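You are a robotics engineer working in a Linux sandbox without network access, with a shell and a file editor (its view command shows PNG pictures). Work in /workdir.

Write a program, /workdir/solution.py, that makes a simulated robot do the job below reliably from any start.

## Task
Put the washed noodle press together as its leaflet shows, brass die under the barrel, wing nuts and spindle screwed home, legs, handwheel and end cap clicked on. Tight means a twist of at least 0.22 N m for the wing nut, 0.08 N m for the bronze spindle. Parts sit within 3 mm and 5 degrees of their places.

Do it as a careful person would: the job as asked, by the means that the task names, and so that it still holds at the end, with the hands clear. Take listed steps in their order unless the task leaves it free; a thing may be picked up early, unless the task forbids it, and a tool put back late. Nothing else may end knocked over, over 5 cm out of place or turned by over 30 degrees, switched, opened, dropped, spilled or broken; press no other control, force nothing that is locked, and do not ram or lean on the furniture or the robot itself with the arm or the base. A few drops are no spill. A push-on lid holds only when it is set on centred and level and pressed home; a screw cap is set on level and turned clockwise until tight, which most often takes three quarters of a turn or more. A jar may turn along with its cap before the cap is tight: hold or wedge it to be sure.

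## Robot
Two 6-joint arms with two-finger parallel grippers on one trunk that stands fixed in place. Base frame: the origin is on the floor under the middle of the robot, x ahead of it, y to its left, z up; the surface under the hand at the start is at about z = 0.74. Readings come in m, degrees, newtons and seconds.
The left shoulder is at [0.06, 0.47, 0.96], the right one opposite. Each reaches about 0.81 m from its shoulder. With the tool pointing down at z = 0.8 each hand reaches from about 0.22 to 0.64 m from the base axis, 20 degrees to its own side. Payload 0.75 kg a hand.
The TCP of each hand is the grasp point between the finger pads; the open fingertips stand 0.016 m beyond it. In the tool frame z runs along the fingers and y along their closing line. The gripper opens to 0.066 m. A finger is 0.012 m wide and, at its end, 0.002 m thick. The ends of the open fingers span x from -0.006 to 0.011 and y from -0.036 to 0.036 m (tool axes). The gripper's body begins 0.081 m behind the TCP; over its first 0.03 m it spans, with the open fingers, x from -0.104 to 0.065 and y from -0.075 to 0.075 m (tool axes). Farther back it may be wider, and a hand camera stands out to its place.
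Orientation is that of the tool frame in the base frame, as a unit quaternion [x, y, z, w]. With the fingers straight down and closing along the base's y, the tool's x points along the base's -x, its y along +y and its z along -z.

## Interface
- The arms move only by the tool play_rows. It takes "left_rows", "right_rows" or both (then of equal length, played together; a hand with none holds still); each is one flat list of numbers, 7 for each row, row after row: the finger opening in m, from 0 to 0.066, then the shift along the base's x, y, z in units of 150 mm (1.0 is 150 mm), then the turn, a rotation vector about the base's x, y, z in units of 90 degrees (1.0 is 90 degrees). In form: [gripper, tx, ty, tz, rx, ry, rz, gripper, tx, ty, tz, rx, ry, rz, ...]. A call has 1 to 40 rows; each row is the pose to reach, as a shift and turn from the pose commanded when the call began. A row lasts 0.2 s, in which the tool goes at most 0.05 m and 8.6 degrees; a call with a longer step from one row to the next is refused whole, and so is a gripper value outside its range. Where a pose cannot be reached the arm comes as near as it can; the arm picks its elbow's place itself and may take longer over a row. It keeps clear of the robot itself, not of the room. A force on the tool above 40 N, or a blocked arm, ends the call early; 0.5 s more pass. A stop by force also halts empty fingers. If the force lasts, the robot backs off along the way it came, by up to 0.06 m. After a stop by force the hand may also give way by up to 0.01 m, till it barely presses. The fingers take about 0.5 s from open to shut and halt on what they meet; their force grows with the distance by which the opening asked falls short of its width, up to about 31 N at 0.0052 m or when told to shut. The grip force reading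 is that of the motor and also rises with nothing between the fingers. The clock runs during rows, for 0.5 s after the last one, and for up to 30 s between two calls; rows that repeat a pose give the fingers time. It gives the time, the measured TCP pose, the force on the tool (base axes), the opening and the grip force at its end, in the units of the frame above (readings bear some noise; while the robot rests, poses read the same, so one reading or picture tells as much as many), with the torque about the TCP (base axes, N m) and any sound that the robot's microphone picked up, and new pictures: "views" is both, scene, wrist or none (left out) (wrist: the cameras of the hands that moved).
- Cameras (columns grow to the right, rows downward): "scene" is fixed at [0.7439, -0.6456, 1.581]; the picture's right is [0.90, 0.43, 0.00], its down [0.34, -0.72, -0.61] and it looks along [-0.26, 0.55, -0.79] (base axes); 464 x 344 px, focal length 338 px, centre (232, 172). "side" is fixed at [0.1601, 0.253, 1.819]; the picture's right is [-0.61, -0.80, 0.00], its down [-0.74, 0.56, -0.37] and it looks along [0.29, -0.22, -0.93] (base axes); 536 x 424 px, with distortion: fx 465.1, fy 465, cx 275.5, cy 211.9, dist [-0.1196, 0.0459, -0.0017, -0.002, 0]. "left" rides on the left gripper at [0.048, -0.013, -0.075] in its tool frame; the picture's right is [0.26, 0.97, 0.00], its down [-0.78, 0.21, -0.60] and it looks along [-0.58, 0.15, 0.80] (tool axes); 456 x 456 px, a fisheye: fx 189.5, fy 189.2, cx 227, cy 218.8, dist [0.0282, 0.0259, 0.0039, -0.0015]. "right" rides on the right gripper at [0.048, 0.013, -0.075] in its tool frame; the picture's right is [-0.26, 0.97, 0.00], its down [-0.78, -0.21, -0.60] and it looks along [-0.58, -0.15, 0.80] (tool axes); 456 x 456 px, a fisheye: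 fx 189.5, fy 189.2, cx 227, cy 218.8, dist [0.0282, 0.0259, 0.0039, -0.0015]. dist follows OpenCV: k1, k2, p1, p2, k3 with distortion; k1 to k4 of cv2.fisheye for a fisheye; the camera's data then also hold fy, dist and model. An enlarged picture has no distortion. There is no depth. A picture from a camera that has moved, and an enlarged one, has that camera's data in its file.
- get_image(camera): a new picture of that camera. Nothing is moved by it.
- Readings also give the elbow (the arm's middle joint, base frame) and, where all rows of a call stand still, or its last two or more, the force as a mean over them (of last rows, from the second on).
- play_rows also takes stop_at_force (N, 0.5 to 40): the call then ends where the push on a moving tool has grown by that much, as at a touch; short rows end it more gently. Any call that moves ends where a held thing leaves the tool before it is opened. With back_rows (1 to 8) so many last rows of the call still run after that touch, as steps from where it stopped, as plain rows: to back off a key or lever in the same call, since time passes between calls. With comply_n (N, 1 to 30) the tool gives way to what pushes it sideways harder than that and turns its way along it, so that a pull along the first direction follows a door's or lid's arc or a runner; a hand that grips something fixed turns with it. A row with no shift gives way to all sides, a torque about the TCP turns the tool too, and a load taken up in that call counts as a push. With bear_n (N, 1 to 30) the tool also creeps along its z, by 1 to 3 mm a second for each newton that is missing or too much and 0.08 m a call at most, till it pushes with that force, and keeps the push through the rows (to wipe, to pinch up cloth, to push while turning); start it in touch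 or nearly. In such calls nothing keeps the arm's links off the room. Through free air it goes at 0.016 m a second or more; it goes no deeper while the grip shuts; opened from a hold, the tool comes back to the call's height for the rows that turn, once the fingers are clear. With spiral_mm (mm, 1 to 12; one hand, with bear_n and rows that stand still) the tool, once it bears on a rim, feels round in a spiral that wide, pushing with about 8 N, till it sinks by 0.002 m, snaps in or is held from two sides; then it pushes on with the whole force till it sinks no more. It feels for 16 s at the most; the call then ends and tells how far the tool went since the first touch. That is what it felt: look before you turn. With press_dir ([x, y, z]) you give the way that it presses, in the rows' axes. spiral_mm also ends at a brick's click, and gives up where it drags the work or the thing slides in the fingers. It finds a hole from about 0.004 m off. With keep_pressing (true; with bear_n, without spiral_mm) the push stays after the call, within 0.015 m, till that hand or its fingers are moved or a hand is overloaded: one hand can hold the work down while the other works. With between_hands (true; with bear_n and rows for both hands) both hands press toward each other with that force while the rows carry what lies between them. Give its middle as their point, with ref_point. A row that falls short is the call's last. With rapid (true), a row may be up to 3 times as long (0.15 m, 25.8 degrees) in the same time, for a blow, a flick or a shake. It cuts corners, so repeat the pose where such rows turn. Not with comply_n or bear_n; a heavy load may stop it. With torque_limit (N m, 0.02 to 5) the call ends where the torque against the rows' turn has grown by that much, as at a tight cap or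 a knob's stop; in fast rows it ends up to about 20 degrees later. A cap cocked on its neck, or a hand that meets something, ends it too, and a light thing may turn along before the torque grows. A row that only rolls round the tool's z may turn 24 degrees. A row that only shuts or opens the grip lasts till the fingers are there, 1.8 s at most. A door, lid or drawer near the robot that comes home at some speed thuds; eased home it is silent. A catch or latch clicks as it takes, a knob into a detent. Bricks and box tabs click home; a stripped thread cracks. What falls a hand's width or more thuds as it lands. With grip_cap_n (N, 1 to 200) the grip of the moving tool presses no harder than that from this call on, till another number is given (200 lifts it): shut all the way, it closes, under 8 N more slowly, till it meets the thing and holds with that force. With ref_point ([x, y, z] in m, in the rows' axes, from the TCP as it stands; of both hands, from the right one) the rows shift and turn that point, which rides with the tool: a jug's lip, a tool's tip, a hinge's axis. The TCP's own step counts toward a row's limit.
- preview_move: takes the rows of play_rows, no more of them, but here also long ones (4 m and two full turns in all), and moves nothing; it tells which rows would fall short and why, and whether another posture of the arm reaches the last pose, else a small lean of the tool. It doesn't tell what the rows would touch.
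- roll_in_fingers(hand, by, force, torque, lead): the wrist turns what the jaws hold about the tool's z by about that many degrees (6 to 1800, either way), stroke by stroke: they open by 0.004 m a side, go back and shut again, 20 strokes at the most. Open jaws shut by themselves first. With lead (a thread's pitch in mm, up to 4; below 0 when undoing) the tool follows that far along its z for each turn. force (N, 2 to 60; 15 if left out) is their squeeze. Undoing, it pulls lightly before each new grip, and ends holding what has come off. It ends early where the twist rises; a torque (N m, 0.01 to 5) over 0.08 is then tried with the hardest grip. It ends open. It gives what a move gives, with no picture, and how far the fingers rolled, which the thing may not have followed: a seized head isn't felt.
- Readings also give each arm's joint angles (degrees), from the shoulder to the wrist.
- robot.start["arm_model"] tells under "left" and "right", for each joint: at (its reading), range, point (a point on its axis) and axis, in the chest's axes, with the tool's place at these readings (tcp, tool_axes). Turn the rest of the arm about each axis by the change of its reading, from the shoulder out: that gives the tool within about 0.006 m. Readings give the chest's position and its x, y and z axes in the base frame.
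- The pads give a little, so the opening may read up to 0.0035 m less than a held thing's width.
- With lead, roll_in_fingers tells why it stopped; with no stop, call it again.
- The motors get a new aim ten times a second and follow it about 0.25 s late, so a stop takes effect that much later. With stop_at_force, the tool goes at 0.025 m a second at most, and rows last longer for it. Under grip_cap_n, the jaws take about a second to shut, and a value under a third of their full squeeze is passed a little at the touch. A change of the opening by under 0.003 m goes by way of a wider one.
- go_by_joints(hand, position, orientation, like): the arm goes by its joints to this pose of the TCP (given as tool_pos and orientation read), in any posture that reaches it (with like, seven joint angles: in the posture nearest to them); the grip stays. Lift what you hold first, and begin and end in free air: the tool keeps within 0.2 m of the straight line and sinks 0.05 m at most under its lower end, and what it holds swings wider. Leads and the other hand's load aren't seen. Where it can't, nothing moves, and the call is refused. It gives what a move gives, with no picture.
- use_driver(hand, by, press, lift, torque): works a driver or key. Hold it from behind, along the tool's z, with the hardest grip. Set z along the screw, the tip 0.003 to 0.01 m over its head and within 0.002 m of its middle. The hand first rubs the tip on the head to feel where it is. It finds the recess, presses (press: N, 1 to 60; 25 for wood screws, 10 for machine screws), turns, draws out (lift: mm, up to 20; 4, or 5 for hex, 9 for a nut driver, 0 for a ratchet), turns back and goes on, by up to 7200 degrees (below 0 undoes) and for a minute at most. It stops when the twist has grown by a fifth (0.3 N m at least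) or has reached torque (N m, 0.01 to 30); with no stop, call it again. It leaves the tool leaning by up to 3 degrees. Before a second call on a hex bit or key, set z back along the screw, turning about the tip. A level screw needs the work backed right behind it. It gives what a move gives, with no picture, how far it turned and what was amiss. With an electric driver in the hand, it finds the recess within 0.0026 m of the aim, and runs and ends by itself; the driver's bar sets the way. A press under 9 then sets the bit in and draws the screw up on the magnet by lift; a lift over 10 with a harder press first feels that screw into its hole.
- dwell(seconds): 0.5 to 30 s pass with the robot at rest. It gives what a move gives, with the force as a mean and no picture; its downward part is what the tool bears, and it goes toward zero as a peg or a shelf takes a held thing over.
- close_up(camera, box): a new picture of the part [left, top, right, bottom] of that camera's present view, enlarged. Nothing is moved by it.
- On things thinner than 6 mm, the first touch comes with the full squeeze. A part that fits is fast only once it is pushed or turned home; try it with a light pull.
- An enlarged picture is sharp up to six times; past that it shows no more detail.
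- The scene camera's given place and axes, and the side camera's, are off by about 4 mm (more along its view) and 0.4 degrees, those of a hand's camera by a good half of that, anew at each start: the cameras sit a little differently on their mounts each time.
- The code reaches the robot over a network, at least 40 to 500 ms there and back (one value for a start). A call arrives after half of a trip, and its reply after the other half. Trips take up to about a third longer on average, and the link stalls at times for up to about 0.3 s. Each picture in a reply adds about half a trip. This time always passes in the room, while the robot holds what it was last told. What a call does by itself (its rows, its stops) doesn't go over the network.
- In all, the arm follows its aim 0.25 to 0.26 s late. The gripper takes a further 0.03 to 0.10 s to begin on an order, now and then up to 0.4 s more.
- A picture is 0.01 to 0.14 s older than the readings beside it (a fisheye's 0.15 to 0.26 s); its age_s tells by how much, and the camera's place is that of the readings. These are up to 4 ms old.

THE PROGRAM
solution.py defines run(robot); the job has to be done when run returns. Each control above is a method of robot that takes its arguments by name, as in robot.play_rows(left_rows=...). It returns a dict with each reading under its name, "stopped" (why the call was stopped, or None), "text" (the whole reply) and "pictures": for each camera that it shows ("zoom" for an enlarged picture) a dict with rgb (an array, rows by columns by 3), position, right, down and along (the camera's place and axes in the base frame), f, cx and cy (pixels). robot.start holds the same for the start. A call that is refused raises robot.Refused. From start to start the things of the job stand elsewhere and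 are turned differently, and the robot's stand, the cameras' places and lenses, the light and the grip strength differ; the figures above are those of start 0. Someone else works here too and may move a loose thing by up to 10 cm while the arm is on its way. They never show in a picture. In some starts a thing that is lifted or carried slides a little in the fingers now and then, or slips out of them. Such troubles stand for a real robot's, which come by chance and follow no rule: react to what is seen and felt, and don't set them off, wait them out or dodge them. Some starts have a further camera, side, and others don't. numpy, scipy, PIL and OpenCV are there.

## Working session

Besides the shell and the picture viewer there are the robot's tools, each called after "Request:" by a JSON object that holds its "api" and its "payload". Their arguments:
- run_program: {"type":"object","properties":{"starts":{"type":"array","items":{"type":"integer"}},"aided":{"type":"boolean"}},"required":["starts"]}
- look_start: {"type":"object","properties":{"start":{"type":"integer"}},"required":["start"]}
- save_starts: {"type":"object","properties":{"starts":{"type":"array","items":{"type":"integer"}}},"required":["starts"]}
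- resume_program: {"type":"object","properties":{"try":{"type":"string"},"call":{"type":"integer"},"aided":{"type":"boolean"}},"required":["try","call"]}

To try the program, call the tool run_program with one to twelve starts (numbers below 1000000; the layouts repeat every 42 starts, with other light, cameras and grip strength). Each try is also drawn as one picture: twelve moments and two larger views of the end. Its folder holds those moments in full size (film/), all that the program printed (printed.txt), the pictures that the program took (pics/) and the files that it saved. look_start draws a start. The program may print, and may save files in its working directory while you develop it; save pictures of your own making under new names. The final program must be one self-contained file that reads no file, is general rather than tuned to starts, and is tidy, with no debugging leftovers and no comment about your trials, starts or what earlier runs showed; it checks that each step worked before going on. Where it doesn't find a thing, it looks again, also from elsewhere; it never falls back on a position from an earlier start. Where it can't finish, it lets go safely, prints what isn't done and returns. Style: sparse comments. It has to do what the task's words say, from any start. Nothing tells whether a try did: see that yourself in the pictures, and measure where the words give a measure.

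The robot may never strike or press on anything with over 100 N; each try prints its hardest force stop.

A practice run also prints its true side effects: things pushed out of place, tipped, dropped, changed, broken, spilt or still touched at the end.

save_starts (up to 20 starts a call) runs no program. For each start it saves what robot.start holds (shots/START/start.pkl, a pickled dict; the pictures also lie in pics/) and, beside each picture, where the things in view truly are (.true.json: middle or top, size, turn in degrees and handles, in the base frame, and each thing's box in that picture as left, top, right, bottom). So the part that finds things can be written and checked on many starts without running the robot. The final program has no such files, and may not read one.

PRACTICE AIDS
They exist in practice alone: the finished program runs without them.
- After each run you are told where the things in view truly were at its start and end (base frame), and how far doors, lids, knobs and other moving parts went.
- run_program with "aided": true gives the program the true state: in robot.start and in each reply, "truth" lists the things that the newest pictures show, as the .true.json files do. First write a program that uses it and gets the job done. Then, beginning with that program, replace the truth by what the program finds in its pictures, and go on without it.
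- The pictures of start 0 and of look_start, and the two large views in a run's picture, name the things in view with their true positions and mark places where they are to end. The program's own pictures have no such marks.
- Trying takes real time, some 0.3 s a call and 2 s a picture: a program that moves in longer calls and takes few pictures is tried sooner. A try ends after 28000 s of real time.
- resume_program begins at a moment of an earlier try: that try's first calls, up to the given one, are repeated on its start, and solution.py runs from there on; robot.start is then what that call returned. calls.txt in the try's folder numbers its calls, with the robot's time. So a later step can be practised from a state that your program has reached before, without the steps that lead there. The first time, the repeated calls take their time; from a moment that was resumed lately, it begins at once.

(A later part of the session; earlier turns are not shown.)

```bash
cd /workdir && cat src/g_work.py
```

```text
# ---------------------------------------------------------------- looking

SURE, PASSABLE = 0.7, 0.6
# Spots to look down on, with y counted from the base.
TOURS = (((0.4, 0.32), (0.62, 0.27), (0.42, 0.1), (0.42, -0.1), (0.63, -0.29), (0.4, -0.34)), ((0.5, -0.38), (0.5, -0.15), (0.5, 0.15), (0.5, 0.38)))


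def root(cov):
    return np.linalg.cholesky(cov + np.diag([0.1 * MM] * 3 + [0.02 * DEG] * 3) ** 2)


def moved_pivot(spread, old, new):
    """Errors given as shift and turn about one point, as they look about another."""
    return np.vstack([spread[:3] - skews(new - old) @ spread[3:], spread[3:]])


def aligned(T, like, period):
    """T turned about its own axis, by what leaves it looking the same, to be nearest to like."""
    turn = yaw_of(inv(T) @ like)
    return spin(T, turn - wrap(turn, period) if period else turn)


class Workplace:
    """The two arms, the cameras and what is known of the bench."""

    def __init__(self, robot):
        self.link, self.scene = Link(robot), Scene()
        self.arms = [Arm(self.link, hand) for hand in HANDS]
        self.fixed = {name: View(picture) for name, picture in robot.start["pictures"].items() if name not in HANDS}
        self.parks = {arm.hand: self.best_park(arm) for arm in self.arms}
        self.active, self.base, self.carry, self.lost = list(self.arms), None, None, None

    # ---- moving

    def best_park(self, arm):
        side = 1 if arm.hand == "left" else -1
        P = grid(np.arange(0.28, 0.72, 0.02), np.arange(-0.44, 0.5, 0.02), BENCH + 0.02).reshape(-1, 3)

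        def hides(T):
            bodies = arm_bodies(arm.shoulder, arm.joints(T))
            return sum((2 if name == "scene" else 1) * (view.hidden(P, bodies) & view.inside(view.project(P))).sum() for name, view in self.fixed.items())

        parks = [frame(arm.shoulder + [0.24 * np.cos(a), 0.24 * np.sin(a), 0.1], tool_turn(a, 0)) for a in side * DEG * np.array([-20, 10, 55, -50, -80])]
        return min(parks, key=hides)

    def travel(self, arm, goal):
        for other in self.active:
            if other is not arm:
                self.park(other)
        self.active = [arm]
        arm.follow(route(self.scene, arm, goal), learn=False)

    def park(self, arm):
        if arm in self.active:
            arm.follow(route(self.scene, arm, arm.true_of(self.parks[arm.hand])), learn=False)
            self.active = [a for a in self.active if a is not arm]

    # ---- finding

    def tiles(self, name):
        """Enlarged pictures of the whole bench from a fixed camera."""
        lens = self.fixed[name]
        P = np.concatenate([grid(np.linspace(*WORK_AREA[:, 0], 20), np.linspace(*WORK_AREA[:, 1], 40), z) for z in (BENCH, BENCH + 0.06)])
        uv = lens.project(P.reshape(-1, 3))
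        uv = uv[lens.inside(uv, 0)]
        size, views = lens.size / 2.6, []
        if len(uv) < 50:
            return views
        low, high = uv.min(0), np.maximum(uv.max(0), uv.min(0) + size)
        counts = np.ceil((high - low) / (size - 6)).astype(int)
        for corner in itertools.product(*(np.linspace(low[k], high[k] - size[k], counts[k]) for k in (0, 1))):
            box = np.r_[corner, corner + size]
            if np.all((uv > box[:2]) & (uv < box[2:]), 1).sum() > 12:
                box = np.clip(box, 0, np.tile(lens.size, 2)).astype(int).tolist()
                views.append(View(self.link.call("close_up", camera=name, box=box)["pictures"]["zoom"]))
        for view in views:
            view.pose = lens.pose @ inv(lens.given) @ view.given
            view.blockers = [b for arm in self.arms for b in arm_bodies(arm.shoulder, arm.angles)]
        return views

    def fixed_views(self):
        for arm in self.arms:
            self.park(arm)
        return {name: views for name in self.fixed for views in [self.tiles(name)] if views}

    def find_base(self, groups):
        fits = []
        for views in groups.values():
            for score, T in search([Sheet(views)], KINDS["base"])[:1]:
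                fit = fit_body(views, SHAPES["base"], T, spread_of([4, 4, 0], [0, 0, 2]))
                DEV.note("base", score, fit.quality, fit.count)  # dev
                if score > PASSABLE and fit.quality > 0.45:
                    fits.append(fit)
        if not fits:
            return False
        best = max(fits, key=lambda f: f.quality * f.count).pose
        agreeing = [gap(best, f.pose) for f in fits if abs(gap(best, f.pose)[5]) < 3 * DEG]
        self.base = Thing(KINDS["base"], nudged(best, np.mean(agreeing, 0)))
        self.base.fitted = True
        for name in groups.keys() & self.fixed.keys():
            views = groups[name]
            before = views[0].pose.copy()
            fit = fit_camera(views, [self.base.body], before, spread_of(6, 0.45))
            self.fixed[name].pose = fit.pose @ inv(before) @ self.fixed[name].pose
        return True

    def claim(self, sheets, thing):
        self.scene.things.append(thing)
        for sheet in sheets:
            sheet.cover(*thing.body)

    @property
    def area(self):
        """The stretch of bench round the base where its parts are looked for."""
        return np.c_[WORK_AREA[:, 0], np.clip(self.base.pose[1, 3] + np.array([-0.46, 0.46]), *WORK_AREA[:, 1])]

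    def find_all(self, groups, bars):
        """Searches the pictures for every part, with one bar for the score after the other; tells whether all were found."""
        def wanted(kind):
            return len(self.scene.named(kind.name)) < kind.count

        sheets, kinds = [Sheet(views) for views in groups], list(KINDS.values())
        self.scene.things = []
        self.claim(sheets, self.base)
        for least, kind in itertools.product(bars, kinds + [kind.fallen for kind in kinds if kind.slender]):
            for score, T in search(sheets, kind, self.area) if wanted(kind) and (kind.name != "holder" or least == SURE) else ():
                if score > least and wanted(kind) and self.vacant(kind, T):
                    DEV.note("found", kind.name, score, T[:2, 3], yaw_of(T) / DEG, "lying" * lying(T), quiet=True)  # dev
                    self.claim(sheets, Thing(KINDS[kind.name], T))
                    if kind.name == "seal":
                        self.claim(sheets, Thing(None, flat(*T[:2, 3], BENCH), SHAPES["stand"]))
        self.scene.map_clutter(sheets)
        DEV.note("missing", [kind.name for kind in kinds if wanted(kind)])  # dev
        return not any(wanted(kind) for kind in kinds if kind.name != "holder")

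    def vacant(self, kind, T):
        P = apply(T, kind.inner)
        return all(t.shape.distance(apply(inv(t.pose), P)).min() > -1 * MM for t in self.scene.things)

    def locate(self, arm, views, tool, things):
        """The true pose of the hand, from known things in its pictures."""
        q = arm.angles
        spread = 1.3 * root(arm.misreading.predict(q)[1] + np.diag([0.6 * MM] * 3 + [0.2 * DEG] * 3) ** 2)
        rest = [(t.shape, t.pose, 2 * MM) for t in self.scene.things if t not in things]
        fit = fit_camera(views, [t.body for t in things], tool, spread, rest)
        DEV.note("locate", fit.quality, fit.count, gap(tool, fit.pose) / UNITS)  # dev
        if fit.quality < 0.4 or fit.count < 50:
            carry_views(views, fit.pose, tool)
            return None
        loose = 0.0 if all(t.fitted for t in things) else 1.5 * MM
        arm.misreading.add(q, gap(arm.read, fit.pose), fit.cov + np.diag([loose, loose, loose, 0, 0, 0]) ** 2)
        return fit.pose

    def overlook(self, arm, centre, height, tilt, swing=0.0, sharp=False):
        """Looks down on a part of the bench; gives the pictures once the hand's pose in them is known."""
        out = unit((centre - arm.shoulder) * [1, 1, 0])
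        T = frame(centre * [1, 1, 0] + UP * (BENCH + height), tool_turn(np.arctan2(out[1], out[0]) + swing, tilt))
        while arm.margin(T) < 0.02 and norm(T[:3, 3] - arm.shoulder) > 0.3:
            T = shifted(T, -0.01 * out)
        while self.scene.room(arm, T, OPEN, close=False)[0] < 0.025 and T[2, 3] < BENCH + 0.36:
            T = shifted(T, 0.015 * UP - 0.008 * out)
        arm.opening = OPEN
        self.travel(arm, T)
        spots = [centre + rot(UP * a) @ out * 0.07 for a in (-2.2, 2.2)] if sharp else []
        views, tool = arm.views(*[(spot, 0.13) for spot in spots], whole=True)
        found = self.locate(arm, views, tool, self.scene.things) if self.base else tool
        DEV.show("overlook", views[-1:], [t.body for t in self.scene.things])  # dev
        return views if found is not None else None

    def tour(self, spots):
        looks, beside = [], self.base.pose[1, 3] if self.base else 0.0
        for x, y in spots:
            with contextlib.suppress(Stuck):
                looks.append(self.overlook(self.arms[int(y + beside < 0)], np.array([x, y + beside, BENCH]), 0.22, 0.0, sharp=True))
        return [views for views in looks if views]

    def survey(self):
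        """Finds the base and the parts, and learns how the arms misread their poses."""
        for arm in self.arms:
            arm.resync()
        groups = self.fixed_views()
        spots = [(0.44, 0.08), (0.44, -0.08), (0.4, 0.2)]
        while not self.find_base(groups):
            if not spots:
                raise Setback("the press base is not to be seen")
            groups.update({"hand": views for views in self.tour([spots.pop(0)])})
        groups = list(groups.values())
        complete = self.find_all(groups, [SURE])
        axis = self.base.pose[:3, 3]
        for arm in self.arms:
            side = 1 if arm.hand == "left" else -1
            for centre, height, tilt, swing in ((axis + [-0.08, side * 0.08, 0], 0.22, 12, 0), (axis + [-0.07, side * 0.07, 0], 0.18, 32, 25 * side),
                                                (np.array([0.42, side * 0.24, BENCH]), 0.2, 12, -25 * side)):
                with contextlib.suppress(Stuck):
                    self.overlook(arm, centre, height, tilt * DEG, swing * DEG)
        if not complete:
            self.find_all(groups + self.tour(TOURS[0]), [SURE, PASSABLE])

    def nearest_arm(self, point):
        return min(self.arms, key=lambda arm: norm(arm.shoulder - point) - 0.1 * (arm in self.active))

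    def inspect(self, arm, thing, pose):
        """Fits a thing's edges near a pose, in a fresh picture."""
        views, tool = arm.views((apply(pose, thing.shape.middle), thing.shape.radius + 0.03), whole=True)
        self.locate(arm, views, tool, [t for t in self.scene.things if t.fitted and t is not thing])
        fit = fit_body(views[:1], thing.shape, pose, spread_of([1.5, 1.5, 3], [4, 4, 4 * bool(thing.kind.period)]), self.scene.covers(thing))
        DEV.note("inspect", thing.name, fit.quality, fit.count, gap(pose, fit.pose) / UNITS)  # dev
        DEV.show("inspect", views[:1], [(thing.shape, fit.pose)])  # dev
        return fit

    def search_in(self, groups, thing, area, least):
        """Searches pictures for a thing that is not in the scene; tells whether it was found and put there."""
        sheets, kind = [Sheet(views) for views in groups if views], copy.copy(thing.kind)
        if thing.pose is not None:
            kind.rests = BENCH
        for sheet, other in itertools.product(sheets, self.scene.things):
            sheet.cover(*other.body)
        found = [place for stance in [kind, kind.fallen][:1 + kind.slender] if sheets for place in search(sheets, stance, area)]
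        for score, T in sorted(found, key=lambda place: -place[0]):
            DEV.note("searched", kind.name, score, T[:2, 3], yaw_of(T) / DEG, "lying" * lying(T))  # dev
            refuted = sum(norm(T[:3, 3] - place) < 8 * MM for place in thing.refuted)
            clutter = thing.pose is not None and self.scene.lookup(self.scene.apart, T[:3, 3]) == 0
            if score > (SURE if clutter else least) and refuted < 2 + (score > SURE) and self.vacant(kind, T):
                thing.faintest = kind.faintest - 0.06 * (refuted > 0)
                thing.pose, thing.fitted = T, False
                self.scene.add_found(thing)
                return True
        return False

    def search_near(self, thing):
        centre = thing.pose[:3, 3]
        views = self.overlook(self.nearest_arm(centre), centre, 0.2, 0.0, sharp=True)
        area = np.clip(centre[:2] + [[-0.15], [0.15]], *(self.area + [[-0.04], [0.06]]))
        return self.search_in([views], thing, area, SURE)

    def search_widely(self, thing):
        if self.search_in(self.fixed_views().values(), thing, self.area, SURE):
            return True
        return any(self.search_in(self.tour(spots), thing, self.area, PASSABLE) for spots in TOURS)

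    def lose(self, thing):
        """Notes that a thing has to be looked for, beginning where it was last."""
        if self.carry and self.carry.thing is thing:
            arm = self.carry.arm
            thing.pose = arm.true_of(arm.read) @ thing.pose
            self.carry, arm.held, arm.load = None, None, 0.0
        else:
            self.scene.things.remove(thing)
        self.lost = thing


# ---------------------------------------------------------------- handling

class Handling(Workplace):
    """Takes things, and sets them down or into their seats."""

    def sight(self, arm, thing, doubt):
        """Measures where a thing stands from the hand; gives the hand's true pose."""
        centre = apply(thing.pose, thing.shape.middle)
        views, tool = arm.views((centre, thing.shape.radius + 0.022))
        own = spread_of([doubt, doubt, 0.3], [0, 0, doubt * 0.03 / thing.kind.size * bool(thing.kind.period or lying(thing.pose))])
        hand = moved_pivot(1.2 * root(arm.misreading.predict(arm.angles)[1]), tool[:3, 3], centre)
        fit = fit_body(views, thing.shape, thing.pose, root(own @ own.T + hand @ hand.T), self.scene.covers(thing), most=70)
        DEV.note("sight", thing.name, fit.quality, fit.count, gap(thing.pose, fit.pose) / UNITS)  # dev
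        DEV.show("sight", views, [(thing.shape, fit.pose)])  # dev
        if fit.quality < thing.faintest:
            thing.refuted.append(thing.pose[:3, 3])
            self.lose(thing)
            raise Setback("it is not where it was")
        pose = level(fit.pose, thing.pose[2, 3])
        true = pose @ inv(fit.pose) @ tool
        cov = moved_pivot(root(fit.cov + own @ own.T + np.diag([2 * MM, 2 * MM, 0.3 * MM, 0, 0, 3 * DEG]) ** 2), centre, tool[:3, 3])
        arm.misreading.add(arm.angles, gap(arm.read, true), cov @ cov.T)
        thing.pose = pose
        return true

    def steer(self, arm, tool, aim):
        """The read pose that brings the hand from its true pose now, tool, to aim."""
        return arm.read_of(nudged(aim, gap(tool, arm.true_of(arm.read))))

    def reach_for(self, plan):
        """Sets the open fingers at the grasp and closes them; gives the read pose that they were aimed at."""
        arm, grasp, thing = plan.arm, plan.grasp, plan.thing
        turn = yaw_of(inv(thing.pose) @ plan.source)
< truncated lines 285-374 >
...start, 2.5) for start in starts if pinched(start)]
            others = [f for f in others if pinched(f.pose) and f.count > 0.6 * fit.count and f.quality > fit.quality + 0.07]
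            DEV.note("sought", fit.quality, len(others))  # dev
            fit = max(others, key=lambda f: f.quality * np.sqrt(f.count), default=fit)
        pose = inv(tool) @ (fit.pose if held.kind.period else aligned(fit.pose, T, 0))
        DEV.note("feel", fit.quality, fit.count, gap(held.pose, pose) / UNITS)  # dev
        DEV.show("feel", views, [(held.shape, fit.pose)])  # dev
        if fit.quality < held.faintest - 0.04 or not free and (blurred or fit.count < 25):
            return False
        held.pose, held.quality = pose, fit.quality
        return True

    def measure(self, arm, seat, doubt, free):
        """The hand's true pose by the seat, with the held thing and the seat measured in the same pictures."""
        held = arm.held
        centre = (apply(arm.true_of(arm.read) @ held.pose, held.shape.middle) + seat.pose[:3, 3] + UP * seat.clear) / 2
        views, tool = arm.views((centre, held.shape.radius + 0.03), whole=True)
        if not self.feel(arm, views[:1], tool, doubt, free) and free and seat.host:
            raise Setback("it is not to be made out in the fingers")
        for view in views:
            view.blockers.append((held.shape, tool @ held.pose, 1 * MM))
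        located = self.locate(arm, views, tool, [t for t in self.scene.things if t.fitted or not seat.host])
        if located is None and seat.host:
            located = self.locate(arm, views, tool, self.scene.things)
        true = tool if located is None else located
        if seat.host:
            host, loose = self.scene.named(seat.host)[0], 4 if located is None else 1
            fit = fit_body(views[:1], host.shape, host.pose, spread_of([0.6, 0.6, 0.3], 0) * loose, self.scene.covers(host))
            DEV.note("host", fit.quality, fit.count, gap(host.pose, fit.pose)[:3] / MM)  # dev
            if fit.quality > 0.4:
                true = shifted(true, host.pose[:3, 3] - fit.pose[:3, 3])
            elif located is None and self.carry.tries < 3:
                raise Setback("the press is not to be made out from here")
        DEV.show("measure", views, [t.body for t in self.scene.things] + [(held.shape, true @ held.pose)])  # dev
        return true

    def seek(self, arm, over, widest):
        """Bears lightly on a rim and feels round the read pose over in a spiral; gives the shift to where the held thing sank."""
        rim = arm.read[2, 3]
        over = shifted(over, (rim - over[2, 3] - 0.5 * MM) * UP)
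        radii = np.sqrt(np.arange(0.6 ** 2, widest ** 2, 0.27))
        spiral = np.c_[np.cos(6 * radii), np.sin(6 * radii), 0 * radii] * radii[:, None] * MM
        for stretch in np.array_split(spiral, len(spiral) // 5 + 1):
            arm.follow([arm.joints(shifted(over, d)) for d in stretch], learn=False, force=-4 * UP)
            DEV.note("seek", norm(stretch[-1]) / MM, gap(over, arm.read) / UNITS, arm.reading("ft_force"))  # dev
            if arm.read[2, 3] < rim - 1.3 * MM:
                shift = (arm.read - over)[:3, 3] * [1, 1, 0]
                return unit(shift) * min(norm(shift), norm(stretch[-1]) + 0.3 * MM)
        return None

    def stir(self, arm, angle, radius, rise=0.0):
        """Turns the held thing to and fro and moves it round in small circles, bearing lightly unless it is to rise."""
        here, centre = arm.read, (arm.true_of(arm.read) @ arm.held.pose)[:3, 3]
        path = []
        for part in np.arange(1, 17) / 16:
            sway = about(2, 4 * np.pi * part)[:, 0] * radius * np.sin(np.pi * part)
            move = np.r_[sway + UP * (rise * part - 0.5 * MM), UP * angle * np.sin(2 * np.pi * part)]
            path.append(arm.joints(nudged(here, move, centre)))
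        arm.follow(path, learn=False, force=-4 * UP * (rise == 0))

    def lower(self, arm, seated, entries):
        """Lowers the hand to a read pose through openings at these heights; tells how far it stays above."""
        def sink(stop):
            arm.line(shifted(seated, stop * UP), pace=3 * MM, learn=False)
            DEV.note("lowered", stop / MM, gap(seated, arm.read) / UNITS)  # dev
            return arm.read[2, 3] - seated[2, 3]

        for entry in entries:
            stop = max(entry - 6 * MM, -1.5 * MM)
            left = sink(stop)
            if left > entry - min(2.5 * MM, 0.4 * entry):
                shift = self.seek(arm, seated, 4.3 if entry > 6 * MM else 1.6 + 0.6 * min(self.carry.tries, 3))
                if shift is not None:
                    seated = shifted(seated, shift)
                elif entry > 6 * MM:
                    return left
            if arm.held.kind.large and entry > 0.015:
                for angle in (1, 2, 3):
                    left = sink(entry - 11 * MM)
                    if left > entry - 8 * MM:
                        self.stir(arm, angle * DEG, 0.0)
                    else:
                        break
                else:
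                    return left
        left = sink(-1.5 * MM)
        for radius in (1.5 * MM, 2.5 * MM):
            if left > 4.5 * MM:
                self.stir(arm, 1 * DEG, radius)
                left = sink(-3 * MM)
        return left

    def clicked(self, since):
        """Whether the last that was heard of a catch, after so many sounds, is that it took."""
        return [s for s in self.link.sounds[since:] if s in ("snap", "pop")][-1:] == ["snap"]

    def press(self, arm, since, most):
        """Presses down, harder by steps until a catch takes, and eases off slowly."""
        q, force = arm.angles, 0.0
        for harder in (6, 11, 17, 24):
            if self.clicked(since) or harder > most:
                break
            arm.push(q, [-UP * f for f in np.linspace(force, harder, 5)[1:]])
            q, force = arm.angles, harder
            DEV.note("pressed", force, arm.reading("ft_force"))  # dev
        if force:
            arm.push(q, [-UP * f for f in np.linspace(force, 1.5, int(force / 2) + 2)[1:]])

    def workable(self, plan, seat):
        """Whether the hand has reach and room at the goal, with the thing as it lies in the fingers."""
        tools = np.array([shifted(plan.goal, h * UP) @ inv(plan.thing.pose) for h in (0, seat.rise)])
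        return plan.arm.margin(tools).min() + self.scene.daring > 0 and self.scene.room(plan.arm, tools[0], plan.grasp.release)[0] > -2.5 * MM

    def hover(self, plan, seat):
        """Lines the held thing up just above a seat; gives the read pose that will seat it."""
        arm, held, goal = plan.arm, plan.thing, plan.goal
        start = shifted(goal, (seat.rise + 5 * MM) * UP) @ inv(held.pose)
        heavy = arm.overload(arm.true_joints(start), held) > 0
        if heavy:
            start = shifted(start, 8 * MM * (UP + unit(arm.shoulder - start[:3, 3])))
        arrived = heavy and norm(gap(arm.true_of(arm.read) @ held.pose, goal)[:2]) < 0.015
        if not arrived:
            self.travel(arm, start)
        for k in range(5):
            tool = self.measure(arm, seat, 0.7 if k else 1.5, not arrived)
            if not self.workable(plan, seat):
                raise Setback("it has slid in the fingers")
            aim, miss = goal @ inv(held.pose), gap(tool @ held.pose, goal)
            DEV.note("hover", miss / UNITS, arm.overload(arm.angles, held))  # dev
            highest = -miss[2] if heavy else np.inf
            if k == 4 or k and norm(miss[:2]) < 2 * MM and norm(miss[3:]) < 2 * DEG:
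                break
            arm.line(self.steer(arm, tool, shifted(aim, min(seat.rise, highest) * UP)))
        seated = self.steer(arm, tool, aim)
        for k in range(3):
            arm.line(shifted(seated, UP * min(seat.clear + (4 - k) * MM, highest)))
            DEV.note("above", gap(seated, arm.read) / UNITS)  # dev
            if norm(gap(seated, arm.read)[:2]) < 0.6 * MM:
                break
        return seated

    def put(self, plan, seat):
        """Brings the held thing into a seat, and makes sure of that while it is still held."""
        arm, since = plan.arm, len(self.link.sounds)
        left = self.lower(arm, self.hover(plan, seat), seat.entries)
        if seat.force and left < 0.012:
            self.press(arm, since, seat.force)
        DEV.note("inside", left / MM, self.clicked(since))  # dev
        if seat.host and not (seat.click and self.clicked(since)):
            tool = self.measure(arm, seat, 1.0, False)
            miss = gap(plan.goal, tool @ arm.held.pose) / seat.slack
            DEV.note("seen at", miss * seat.slack / UNITS)  # dev
            if miss[2] > np.clip(min(seat.entries, default=0) - 2 * MM, 2.8 * MM, 7.5 * MM) or norm(miss[:2]) > 3.5 * MM:
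                raise Setback("it did not go in")

    def let_go(self, plan):
        arm, thing = plan.arm, plan.thing
        self.carry, arm.held, arm.load, thing.pose = None, None, 0.0, level(plan.goal, plan.goal[2, 3])
        self.scene.things.append(thing)
        arm.release(plan.grasp.release)
        self.withdraw(arm, thing)

    def withdraw(self, arm, thing):
        away = standoff(self.scene, arm, arm.true_of(arm.read), arm.opening, thing)[0]
        arm.line(shifted(arm.read, away), learn=False)

    def regain(self):
        """Gets the working hand clear after a setback, and finds out whether it still has its load."""
        self.link.call("dwell", seconds=0.8)
        with contextlib.suppress(Setback):
            self.check_hold()
        for arm in self.active:
            if arm.held:
                if not arm.overtaxed:
                    if self.scene.room(arm, arm.true_of(arm.read), arm.width, arm.held.body, close=False)[0] < 1 * MM:
                        self.stir(arm, 0.0, 1.5 * MM, 0.01)
                    arm.line(shifted(arm.read, free_height(self.scene, arm, np.arange(0, 0.081, 0.005)) * UP), pace=3 * MM, learn=False)
                continue
            if arm.opening < 2 * MM:
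                arm.grip(min(arm.width + 0.014, OPEN))
            with self.scene.changed([self.lost] if self.lost and self.lost.pose[2, 3] < BENCH + 0.015 else []):
                if self.scene.room(arm, arm.true_of(arm.read), arm.opening, close=False)[0] < 0.01:
                    self.withdraw(arm, self.lost)

    def look_at(self, thing, pose):
        """Goes where the hand's camera has a free view of a pose, and fits the thing there."""
        arm = self.nearest_arm(pose[:3, 3])
        out = unit((pose[:3, 3] - arm.shoulder) * [1, 1, 0])
        self.overlook(arm, pose[:3, 3] - 0.05 * out, pose[2, 3] - BENCH + thing.shape.high[2] + 0.06, 25 * DEG)
        return self.inspect(arm, thing, pose)

    def strayed(self, thing):
        """Whether a thing that is not seen in its seat turns up on the bench."""
        self.scene.things.remove(thing)
        try:
            return self.search_near(thing) or self.search_in(self.fixed_views().values(), thing, self.area, SURE)
        finally:
            if thing not in self.scene.things:
                self.scene.things.append(thing)

    def confirm(self, arm, seat, thing):
        """Looks whether a thing that was let go sits in its seat."""
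        def astray(fit):
            off = gap(thing.pose, fit.pose)
            return norm(off[:2]) > 3.5 * MM or abs(off[2]) > 3.5 * MM or norm(off[3:5]) > 7 * DEG

        fit = self.inspect(arm, thing, thing.pose)
        if fit.quality < thing.faintest or astray(fit):
            fit = self.look_at(thing, thing.pose)
        if fit.quality < thing.faintest - 0.05 and self.strayed(thing):
            raise Setback("it has fallen out of its seat")
        if fit.quality > thing.faintest and astray(fit) and not seat.click:
            thing.pose = level(fit.pose, fit.pose[2, 3])
            raise Setback("it sits askew")

    def tamp(self, thing):
        """Clicks a part home that stands in its seat, with the fingertips on top of it."""
        since, plan = len(self.link.sounds), plan_tamp(self.scene, self.arms, thing)
        DEV.note("TAMP", plan.cost, plan.arm and plan.arm.hand, plan.grasp and 180 - lean_of(plan.grasp.pose) / DEG)  # dev
        if np.isfinite(plan.cost):
            self.reach_for(plan)
            self.press(plan.arm, since, 24)
            self.withdraw(plan.arm, thing)
        if not self.clicked(since):
            raise Setback("it does not click")

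    def refind(self, seat):
        """Looks for the lost part, also in its seat."""
        thing = self.lost or Thing(KINDS[seat.name], None)
        if thing.pose is None or not self.search_near(thing):
            for pose in () if thing.pose is None else (thing.pose, aligned(seat.pose, thing.pose, seat.period)):
                if norm(pose[:2, 3] - thing.pose[:2, 3]) < 0.03 and lean_of(pose) < 0.1 * DEG:
                    fit = self.look_at(thing, pose)
                    if fit.quality > thing.faintest + 0.08:
                        thing.pose = level(fit.pose, pose[2, 3])
                        self.scene.things.append(thing)
                        break
            else:
                if not self.search_widely(thing):
                    raise Missing("it is not to be found")
        self.lost = None

    def loose(self, name):
        return [t for t in self.scene.named(name) if not t.fitted]

    def advance(self, seat):
        """Moves a part once: into its seat, or to a better place on the bench."""
        if self.lost or not (self.carry or self.loose(seat.name)):
            self.refind(seat)
        if not self.carry:
            plan = cheapest(plan_move(self.scene, self.arms, thing, seat) for thing in ([seat.meant] if seat.meant else self.loose(seat.name)))
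            if not np.isfinite(plan.cost):
                raise Stuck("no hand can take it to its place")
            DEV.note("PLAN", seat.name, plan.arm.hand, plan.cost, "drag" if plan.dragging else "rest" if plan.resting else "seat", "tilt", 180 - lean_of(plan.grasp.pose) / DEG, plan.source[:2, 3], plan.goal[:2, 3])  # dev
            if plan.dragging:
                return self.drag(plan)
            self.take(plan)
        plan, since = self.carry, len(self.link.sounds)
        self.set_down(seat)
        if plan.resting:
            return None
        if seat.host:
            self.confirm(plan.arm, seat, plan.thing)
        if seat.click and not self.clicked(since):
            self.tamp(plan.thing)
        plan.thing.fitted, seat.part = bool(seat.host), plan.thing
        return None

    def set_down(self, seat):
        plan = self.carry

        def place():
            return Seat(seat.name, plan.goal) if plan.resting else seat

        if plan.tries > 1 and not plan.arm.overtaxed or not self.workable(plan, place()):
            replan(self.scene, plan, seat)
            DEV.note("REPLAN", plan.resting, plan.goal[:2, 3])  # dev
        plan.tries += 1
        self.put(plan, place())
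        self.let_go(plan)
```

```bash
cd /workdir && sed -n 280,378p src/g_work.py
```

```text
    def reach_for(self, plan):
        """Sets the open fingers at the grasp and closes them; gives the read pose that they were aimed at."""
        arm, grasp, thing = plan.arm, plan.grasp, plan.thing
        turn = yaw_of(inv(thing.pose) @ plan.source)
        away = standoff(self.scene, arm, plan.source @ grasp.pose, grasp.opening, thing)[0]
        arm.opening = grasp.opening
        self.travel(arm, shifted(plan.source @ grasp.pose, away))
        tool = self.sight(arm, thing, 4)
        aim = spin(thing.pose, turn) @ grasp.pose
        arm.line(self.steer(arm, tool, shifted(aim, 0.85 * away)), self.steer(arm, tool, shifted(aim, 3 * MM * UP)))
        tool = self.sight(arm, thing, 1)
        aim = self.steer(arm, tool, spin(thing.pose, turn) @ grasp.pose)
        for _ in range(3):
            arm.line(aim)
            DEV.note("at grasp", gap(aim, arm.read) / UNITS)  # dev
            if norm(gap(aim, arm.read)[:3]) < 2 * MM:
                break
        if grasp.force:
            arm.grip(min(grasp.opening, grasp.width + 5 * MM), 0.0, force=grasp.force)
            plan.gripped = arm.width
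            DEV.note("width", arm.width / MM, arm.reading("gripper_force"))  # dev
            if not max(grasp.width - 4.5 * MM, 1 * MM) < arm.width < grasp.width + 3 * MM:
                arm.release(grasp.opening)
                self.withdraw(arm, thing)
                self.lose(thing)
                raise Setback("the fingers missed it")
        return aim

    def drag(self, plan):
        arm, thing, tool = plan.arm, plan.thing, plan.source @ plan.grasp.pose
        self.reach_for(plan)
        pull = gap(tool, plan.goal @ plan.grasp.pose)
        try:
            bearing = -UP * 7 * (not plan.grasp.force)
            arm.push(arm.angles, [bearing * k / 4 for k in range(1, 5)])
            arm.line(nudged(arm.read, pull), pace=4 * MM, learn=False, force=bearing)
            DEV.note("pulled", arm.reading("ft_force"))  # dev
            thing.pose = nudged(thing.pose, pull, tool[:3, 3])
            arm.release(plan.grasp.opening)
            self.withdraw(arm, thing)
        finally:
            self.lose(thing)

    def take(self, plan):
        arm, grasp, thing = plan.arm, plan.grasp, plan.thing
        aim = self.reach_for(plan)
        miss, closing, stood = plan.source[:3, :3].T @ gap(aim, arm.read)[:3], grasp.pose[:3, 1], thing.pose
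        plan.taken = inv(shifted(grasp.pose, miss - closing * (miss @ closing)))
        thing.pose, thing.quality, thing.refuted = plan.taken, 0.0, []
        self.scene.things.remove(thing)
        arm.held, self.carry = thing, plan
        with contextlib.suppress(Stopped):
            arm.lift(free_height(self.scene, arm, np.arange(0.03, 0.081, 0.005)))
        DEV.note("load", arm.load, arm.overload(arm.angles, thing), (arm.read - aim)[2, 3] / MM)  # dev
        self.check_hold()
        if arm.read[2, 3] < aim[2, 3] + 0.012 and arm.overload(arm.angles, thing) > -1:
            arm.strength -= 0.5
            arm.line(aim, learn=False)
            plan.goal = stood
            self.let_go(plan)
            raise Setback("it is too heavy to be lifted so far out")
        views, tool = arm.views((apply(arm.true_of(arm.read) @ thing.pose, thing.shape.middle), thing.shape.radius + 0.02))
        self.feel(arm, views, tool, 2.0, True)

    def check_hold(self):
        if self.carry and self.carry.arm.width < 0.5 * self.carry.gripped:
            self.lose(self.carry.thing)
            raise Setback("it has slipped out of the fingers")

    def feel(self, arm, views, tool, doubt, free):
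        """Measures how the held thing lies in the hand; tells whether it was seen. Hanging free, it may have slid down."""
        self.check_hold()
        held, covers = arm.held, self.scene.covers()
        turn = np.kron(np.eye(2), tool[:3, :3])

        def fit_from(T, doubt):
            spread = turn @ spread_of([doubt, 0.4 * doubt, doubt], [0.5 * doubt, 1.5 * doubt, 0.5 * doubt])
            spread = moved_pivot(spread, tool[:3, 3], apply(T, held.shape.middle))
            if held.kind.period:
                spread = np.c_[spread, np.r_[0, 0, 0, T[:3, 2]] * doubt * (0.7 if held.kind.large else 3) * DEG]
            return fit_body(views, held.shape, T, spread, covers, most=50)

        def pinched(T):
            pads = (apply(inv(T) @ tool, PAD + [0, side * arm.width / 2, 0]) for side in (-1, 1))
            return all(held.shape.distance(P).min() < 3 * MM for P in pads)

        T = tool @ held.pose
        fit = fit_from(T, doubt)
        blurred = fit.quality < max(0.52, held.quality - 0.12)
        if blurred and free:
            first = tool @ self.carry.taken
            starts = [nudged(first, np.r_[-slide * first[:3, 2], pitch * DEG * tool[:3, 1]], tool[:3, 3])
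                      for slide in np.arange(0, 0.036, 7 * MM) for pitch in (0, -9, 9)]
            others = [fit_from(start, 2.5) for start in starts if pinched(start)]
            others = [f for f in others if pinched(f.pose) and f.count > 0.6 * fit.count and f.quality > fit.quality + 0.07]
            DEV.note("sought", fit.quality, len(others))  # dev
            fit = max(others, key=lambda f: f.quality * np.sqrt(f.count), default=fit)
        pose = inv(tool) @ (fit.pose if held.kind.period else aligned(fit.pose, T, 0))
```

```bash
cd /workdir && cat src/h_screw.py src/i_job.py
```

```text
# ---------------------------------------------------------------- screwing

TURN = 2 * np.pi
# How far a part goes down its thread, the height of the fingertips on it and their opening (mm).
THREADS = {"wing nut": (7.5, 5, 52), "spindle": (15.3, 33, 46)}


class Unseen(Setback):
    """A part is not seen on its thread."""


class Swing:
    """A hand's clockwise stroke about an upright axis: its tilt, and the azimuths from first down to last."""

    def __init__(self, arm, tilt, first, last):
        self.arm, self.tilt, self.first, self.last = arm, tilt, first, last
        self.now = (first + last) / 2

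    @property
    def span(self):
        return self.first - self.last


class Screw:
    """A part on its thread."""

    def __init__(self, seat):
        travel, self.tip, opening = THREADS[seat.name]
        self.thing, self.travel, self.opening = seat.part, travel * MM, opening * MM
        self.home = shifted(seat.pose, -self.travel * UP)

    @property
    def height(self):
        return self.thing.pose[2, 3] - self.home[2, 3]

    def tool(self, tilt, azimuth, height=None):
        """The tool's pose on the part. Wings are tall enough to be taken at one level all the way down."""
        height = 0.0 if self.thing.kind.period else self.height if height is None else height
        return frame(self.home[:3, 3] + UP * height) @ pinch(self.tip, 10, tilt, azimuth)


def best_swing(scene, arms, screw):
    """The longest stroke that is within reach and has room, with no more tilt than is worth it."""
    swings = []
    for arm, tilt in itertools.product(arms, np.arange(0, 71, 2.5) * DEG):
        out = screw.home[:2, 3] - arm.shoulder[:2]
        azimuths = np.arctan2(out[1], out[0]) + np.arange(120, -121, -3) * DEG
        low, high = (np.array([screw.tool(tilt, a, height) for a in azimuths]) for height in (0.0, screw.travel))
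        free = np.minimum(arm.margin(low), arm.margin(high)) + scene.daring > 7 * MM
        with scene.changed(gone=[screw.thing]):
            free[free] = scene.room(arm, low[free], screw.opening) > 6 * MM
        for good, run in itertools.groupby(range(len(free)), free.__getitem__):
            run = list(run)
            if good and len(run) > 10:
                swings.append(Swing(arm, tilt, azimuths[run[0]], azimuths[run[-1]]))
    if not swings:
        raise Stuck("no hand can turn it")
    best = max(swings, key=lambda s: min(s.span, 170 * DEG) - 0.7 * s.tilt)
    spare = max(best.span - 150 * DEG, 0.15 * (best.span - 60 * DEG), 0) / 2
    return Swing(best.arm, best.tilt, best.first - spare, best.last + spare)


def stroke_ends(swing, wings, most):
    """The azimuths of a stroke that takes wings at this yaw by their tips or their hub, and leaves them so for the next."""
    def firm(lead):
        lead = np.abs(wrap(lead, np.pi))
        return (lead < 7 * DEG) | (lead > 58 * DEG)

    lead, steps = swing.first + np.pi / 2 - wings, np.arange(0, swing.span + 1e-6, 2 * DEG)
    skips = steps[firm(lead - steps) & (steps < swing.span - 28 * DEG)]
    skip = skips[0] if len(skips) else 0.0
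    turns = steps[(steps <= min(swing.span - skip, most)) & (steps >= 28 * DEG)]
    turn = turns[firm(lead + turns)].max(initial=0) or turns[-1]
    return swing.first - skip, swing.first - skip - turn


class Screwing(Handling):
    """Turns parts with a leaning hand, which swings about the thread's axis."""

    def watch(self, arm, screw, locate=True):
        """Measures the part's height on its thread and the yaw of its wings."""
        thing, winged = screw.thing, bool(screw.thing.kind.period)
        views, tool = arm.views((apply(thing.pose, thing.shape.middle), thing.shape.radius + 0.014), whole=locate)
        if locate:
            self.locate(arm, views, tool, [t for t in self.scene.things if t.fitted and t is not thing])
        rises = np.array([-1.5, 1.5] if winged else [-6, -3, 0, 3]) * MM
        yaws = np.arange(0, np.pi, 12 * DEG) if winged else [0.0]
        spread, covers = spread_of([0.8, 0.8, 1.5], [0, 0, 6 * winged]), self.scene.covers(thing)
        fits = [fit_body(views[:1], thing.shape, thing.pose @ flat(0, 0, z, yaw), spread, covers) for z in rises for yaw in yaws]
        fit = max(fits, key=lambda f: f.quality)
        DEV.note("watch", fit.quality, fit.count, (fit.pose - screw.home)[:3, 3] / MM, wrap(yaw_of(fit.pose), np.pi) / DEG)  # dev
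        DEV.show("watch", views[:1], [(thing.shape, fit.pose)])  # dev
        if fit.quality < 0.28:
            raise Unseen("it is not to be seen on its thread")
        thing.pose = flat(*screw.home[:2, 3], max(fit.pose[2, 3], screw.home[2, 3]), yaw_of(fit.pose))

    def swing_to(self, swing, screw, azimuth, **options):
        arm, count = swing.arm, int(abs(azimuth - swing.now) / (7.5 * DEG)) + 2
        path = [arm.joints(arm.read_of(screw.tool(swing.tilt, a))) for a in np.linspace(swing.now, azimuth, count)[1:]]
        try:
            arm.follow(path, learn=False, **options)
        finally:
            closing = arm.true_of(arm.read)[:3, 1]
            middle = (swing.now + azimuth) / 2
            swing.now = middle + wrap(np.arctan2(-closing[0], closing[1]) - middle)

    def straddle(self, swing, screw):
        """Sets the open fingers round the part, and learns where the hand truly is along the stroke."""
        arm, swing.now = swing.arm, (swing.first + swing.last) / 2
        aim = screw.tool(swing.tilt, swing.now)
        away = standoff(self.scene, arm, aim, screw.opening, screw.thing)[0]
        arm.opening = screw.opening
        self.travel(arm, shifted(aim, away))
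        self.watch(arm, screw)
        aim = screw.tool(swing.tilt, swing.now)
        arm.line(arm.read_of(shifted(aim, 0.8 * away)), arm.read_of(shifted(aim, 3 * MM * UP)))
        self.watch(arm, screw)
        for azimuth in (swing.last, swing.first) if swing.span > 45 * DEG else ():
            self.swing_to(swing, screw, azimuth)
            self.watch(arm, screw)

    def stroke(self, swing, screw, first, last, squeeze, push):
        """Takes hold, turns, lets go and swings back; tells how far the hand turned."""
        arm = swing.arm
        if abs(first - swing.now) > 1 * DEG:
            self.swing_to(swing, screw, first)
        try:
            arm.grip(0.0, force=squeeze)
            width = arm.width  # dev
            if arm.width > 0.012:
                self.swing_to(swing, screw, last, force=-push * UP)
            DEV.note("stroke", (first - swing.now) / DEG, "w", width / MM, arm.width / MM, gap(arm.read_of(screw.tool(swing.tilt, swing.now)), arm.read)[:3] / MM)  # dev
        except Stopped:
            pass
        turn = first - swing.now
        arm.release(screw.opening)
        self.swing_to(swing, screw, swing.first)
        return turn

    def turn_nut(self, swing, screw):
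        """Tight is when the nut stays behind in a stroke with the hardest grip, which carries well over 0.22 N m."""
        nut, turned, idle, near = screw.thing, 0.0, 0, False
        for count in range(120):
            wings, near = yaw_of(nut.pose), near or screw.height < 1.8 * MM
            ends = stroke_ends(swing, wings, 64 * DEG if near else np.pi)
            turn = self.stroke(swing, screw, *ends, 200 if near else 20, 3.0 * (turned < TURN))
            self.watch(swing.arm, screw, count % 6 == 5)
            gain = wrap(wings - yaw_of(nut.pose) - turn / 2, np.pi) + turn / 2
            turned += gain
            DEV.note("gain", gain / DEG, turned / TURN, near)  # dev
            idle = idle + 1 if abs(gain) < 12 * DEG and turn > 27 * DEG else 0
            if idle > 1 and not near:
                idle, near = 0, True
            if idle > 1 and screw.height < 2.8 * MM:
                return True
            if idle > 5 or turned > 4 * TURN and screw.height > screw.travel - 0.5 * MM:
                break
        return False

    def turn_spindle(self, swing, screw):
        """Tight is when it sinks no more and the fingers slide on its knob, which takes well over 0.08 N m."""
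        turned, idle = 0.0, 0
        while turned < 12 * TURN and idle < 5:
            height = screw.height
            for _ in range(int(TURN / swing.span / 2) + 1):
                turned += self.stroke(swing, screw, swing.first, swing.last, 15 + 4 * idle, 3.0 * (height > screw.travel - 2 * MM))
            self.watch(swing.arm, screw)
            DEV.note("turned", turned / TURN, idle)  # dev
            idle = idle + 1 if screw.height > height - 0.7 * MM else 0
            if idle and height < 2 * MM:
                return True
        return False

    def screw_home(self, seat):
        screw = Screw(seat)
        swing = best_swing(self.scene, self.arms, screw)
        DEV.note("SWING", swing.arm.hand, swing.tilt / DEG, swing.span / DEG)  # dev
        try:
            self.straddle(swing, screw)
        except Unseen:
            self.regain()
            if self.strayed(screw.thing):
                seat.part = None
            raise
        tight = (self.turn_nut if screw.thing.kind.period else self.turn_spindle)(swing, screw)
        self.withdraw(swing.arm, screw.thing)
        if not tight:
            if screw.height > screw.travel - 1.5 * MM:
                screw.thing.fitted, seat.part = False, None
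            raise Setback("it does not get tight")


# ---------------------------------------------------------------- the job

class Job(Screwing):
    """The leaflet's steps."""

    def __init__(self, robot):
        super().__init__(robot)
        self.todo, self.shut_in = [], []

    def seats(self):
        def at(x, y, z):
            return self.base.pose @ frame(np.array([x, y + AXIS_Y, z]) * MM)

        def far_first(poses):
            return sorted(poses, key=lambda T: -min(norm(T[:3, 3] - arm.shoulder) for arm in self.arms))

        return [
            *(Seat("leg", T, [16], "base", click=True) for T in far_first(at(x, y, 16) for x, y in PEGS)),
            Seat("dish", at(0, 0, 16), [4], "base"),
            Seat("table", at(0, 0, 76), [11], "base", force=6),
            Seat("seal", at(0, 0, 84), [10], "table"),
            Seat("brass die", at(0, 0, 84), [10], "table"),
            Seat("barrel", at(0, 0, 89), [5], "table", clear=13),
            Seat("piston", at(0, 0, 102), [57], "barrel"),
            Seat("lid", at(0, 0, 152), [26, 7], "piston"),
            Seat("yoke", at(0, 0, 184), [26], "table"),
            *(Seat("wing nut", T, [4.5], "table", any_way_round=True) for T in far_first(at(x, 0, 205.5) for x in (-POST_X, POST_X))),
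            Seat("spindle", at(0, 0, 197.3), [4.5], "yoke", force=6, slack=0.52),
            Seat("handwheel", at(0, 0, 230), [29], "spindle", click=True),
            Seat("end cap", at(0, 0, 247), [12], "spindle", click=True),
            Seat("black die", at(-RING_X, RING_Y - AXIS_Y, 16), [5], "base"),
            Seat("white die", at(RING_X, RING_Y - AXIS_Y, 16), [5], "base"),
        ]

    def look_ahead(self):
        """Notes the parts that the growing press will shut in, and brings forward a die whose ring it will."""
        built, used = [], []
        for seat in list(self.todo):
            placed = Thing(KINDS[seat.name], seat.pose)
            thing = next((t for t in self.loose(seat.name) if t not in used), None)
            if thing and len(built) > 5:
                with self.scene.changed(gone=used):
                    free = ease(self.scene, self.arms, thing)
                with self.scene.changed(built, used):
                    if ease(self.scene, self.arms, thing) > min(free, 100) + 25:
                        self.shut_in.append((thing, list(built)))
                    if seat.host == "base" and not np.isfinite(ease(self.scene, self.arms, placed)):
                        print(f"The press will bar the way to the ring of the {seat.name}, so that die goes in first.")
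                        self.todo.remove(seat)
                        self.todo.insert(0, seat)
            built.append(placed)
            used.append(thing)
        DEV.note("shut in", [t.name for t, _ in self.shut_in], [s.name for s in self.todo[:3]])  # dev

    def move_aside(self, thing, rests):
        """Moves a part to the first of these places on the bench that it gets to in one carry; tells whether it did."""
        for seat in (Seat(thing.name, T) for T in rests):
            plan = plan_move(self.scene, self.arms, thing, seat)
            if plan.cost < (60 if plan.dragging or lying(thing.pose) else 35) and not plan.resting:
                seat.meant = thing
                self.complete(seat)
                return True
        return False

    def make_way(self):
        """Moves parts that would get shut in to where they can be taken later."""
        for thing, built in list(self.shut_in):
            if thing.fitted or not (holds_for(thing.name) or np.isfinite(ease(self.scene, self.arms, thing))):
                continue
            with self.scene.changed(built, [thing]):
                rests = sorted(((ease(self.scene, self.arms, Thing(thing.kind, T)), T) for T in rests_for(self.scene, thing)), key=lambda r: r[0])
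            if self.move_aside(thing, [T for cost, T in rests[:6] if np.isfinite(cost)]):
                self.shut_in.remove((thing, built))

    def unblock(self, seat):
        """Moves aside the loose parts that keep the hands from a seat or from its part; tells whether it did."""
        def works(gone, added=()):
            with self.scene.changed(added, gone):
                return np.isfinite(plan_move(self.scene, self.arms, thing, seat).cost)

        def apart(other):
            return min(norm((other.pose - T)[:2, 3]) for T in (thing.pose, seat.pose))

        moved = False
        for thing in self.loose(seat.name):
            bars = [t for t in self.scene.things if t.name in PINCHES and not t.fitted and t is not thing]
            bars = [t for t in bars if apart(t) < 0.22 + 2 * thing.kind.size]
            if not bars or not works(bars):
                continue
            for other in sorted(bars, key=apart, reverse=True):
                if len(bars) > 1 and works([t for t in bars if t is not other]):
                    bars.remove(other)
            for other in bars:
                with self.scene.changed(gone=[other]):
                    rests = [Thing(other.kind, T) for T in rests_for(self.scene, other)]
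                moved |= self.move_aside(other, (t.pose for t in sorted(rests, key=apart, reverse=True) if works(bars, [t])))
            if moved:
                break
        return moved

    def complete(self, seat):
        """Works at a seat until its part is in place; after a setback it goes on from how things then stand."""
        upset, stuck, patience, self.scene.daring = False, 0, 16, 0.0
        while patience > 0:
            patience -= 1
            try:
                if upset:
                    upset = False
                    self.regain()
                    if stuck == 2 and seat.host and not (self.carry or self.lost or seat.part):
                        stuck = 0 if self.unblock(seat) else 3
                if not seat.part:
                    self.advance(seat)
                if seat.part and seat.host and seat.name in THREADS:
                    self.screw_home(seat)
                if seat.part:
                    return
            except (Setback, np.linalg.LinAlgError) as trouble:
                print(f"{seat.name}: {trouble}")
                DEV.trouble(trouble)  # dev
                upset, patience = True, patience - 4 * isinstance(trouble, Missing)
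                if isinstance(trouble, Stuck):
                    stuck += 1
                    self.scene.daring = min(self.scene.daring + 1.5 * MM, 3 * MM)
        raise Setback(f"the {seat.name} could not be put in place")

    def assemble(self):
        self.survey()
        self.todo = self.seats()
        self.look_ahead()
        self.work()

    def work(self):
        while self.todo:
            DEV.step(self)  # dev
            if self.scene.named("table") == self.loose("table"):
                self.make_way()
            self.complete(self.todo[0])
            self.todo.pop(0)

    def stand_down(self):
        """Sets down what is still held and takes both hands away."""
        for _ in range(3):
            try:
                if self.todo:
                    self.regain()
                if self.carry:
                    self.carry.tries = 2
                    self.set_down(Seat(self.carry.thing.name, self.carry.goal))
                for arm in self.arms:
                    self.park(arm)
                return
            except Setback as trouble:
                print(f"while standing down: {trouble}")
                self.scene.daring = 3 * MM
        if self.carry:
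            arm = self.carry.arm
            with contextlib.suppress(Setback):
                arm.line(shifted(arm.read, UP * (BENCH - (arm.read @ arm.held.pose)[2, 3])), learn=False, stop_at_force=15)
            with contextlib.suppress(Setback):
                self.let_go(self.carry)


def run(robot):
    job = Job(robot)
    try:
        job.assemble()
        print("The press is assembled.")
    except Setback as trouble:
        print(f"Stopped: {trouble}. Not done: {', '.join(seat.name for seat in job.todo) or 'everything'}.")
    job.stand_down()
```

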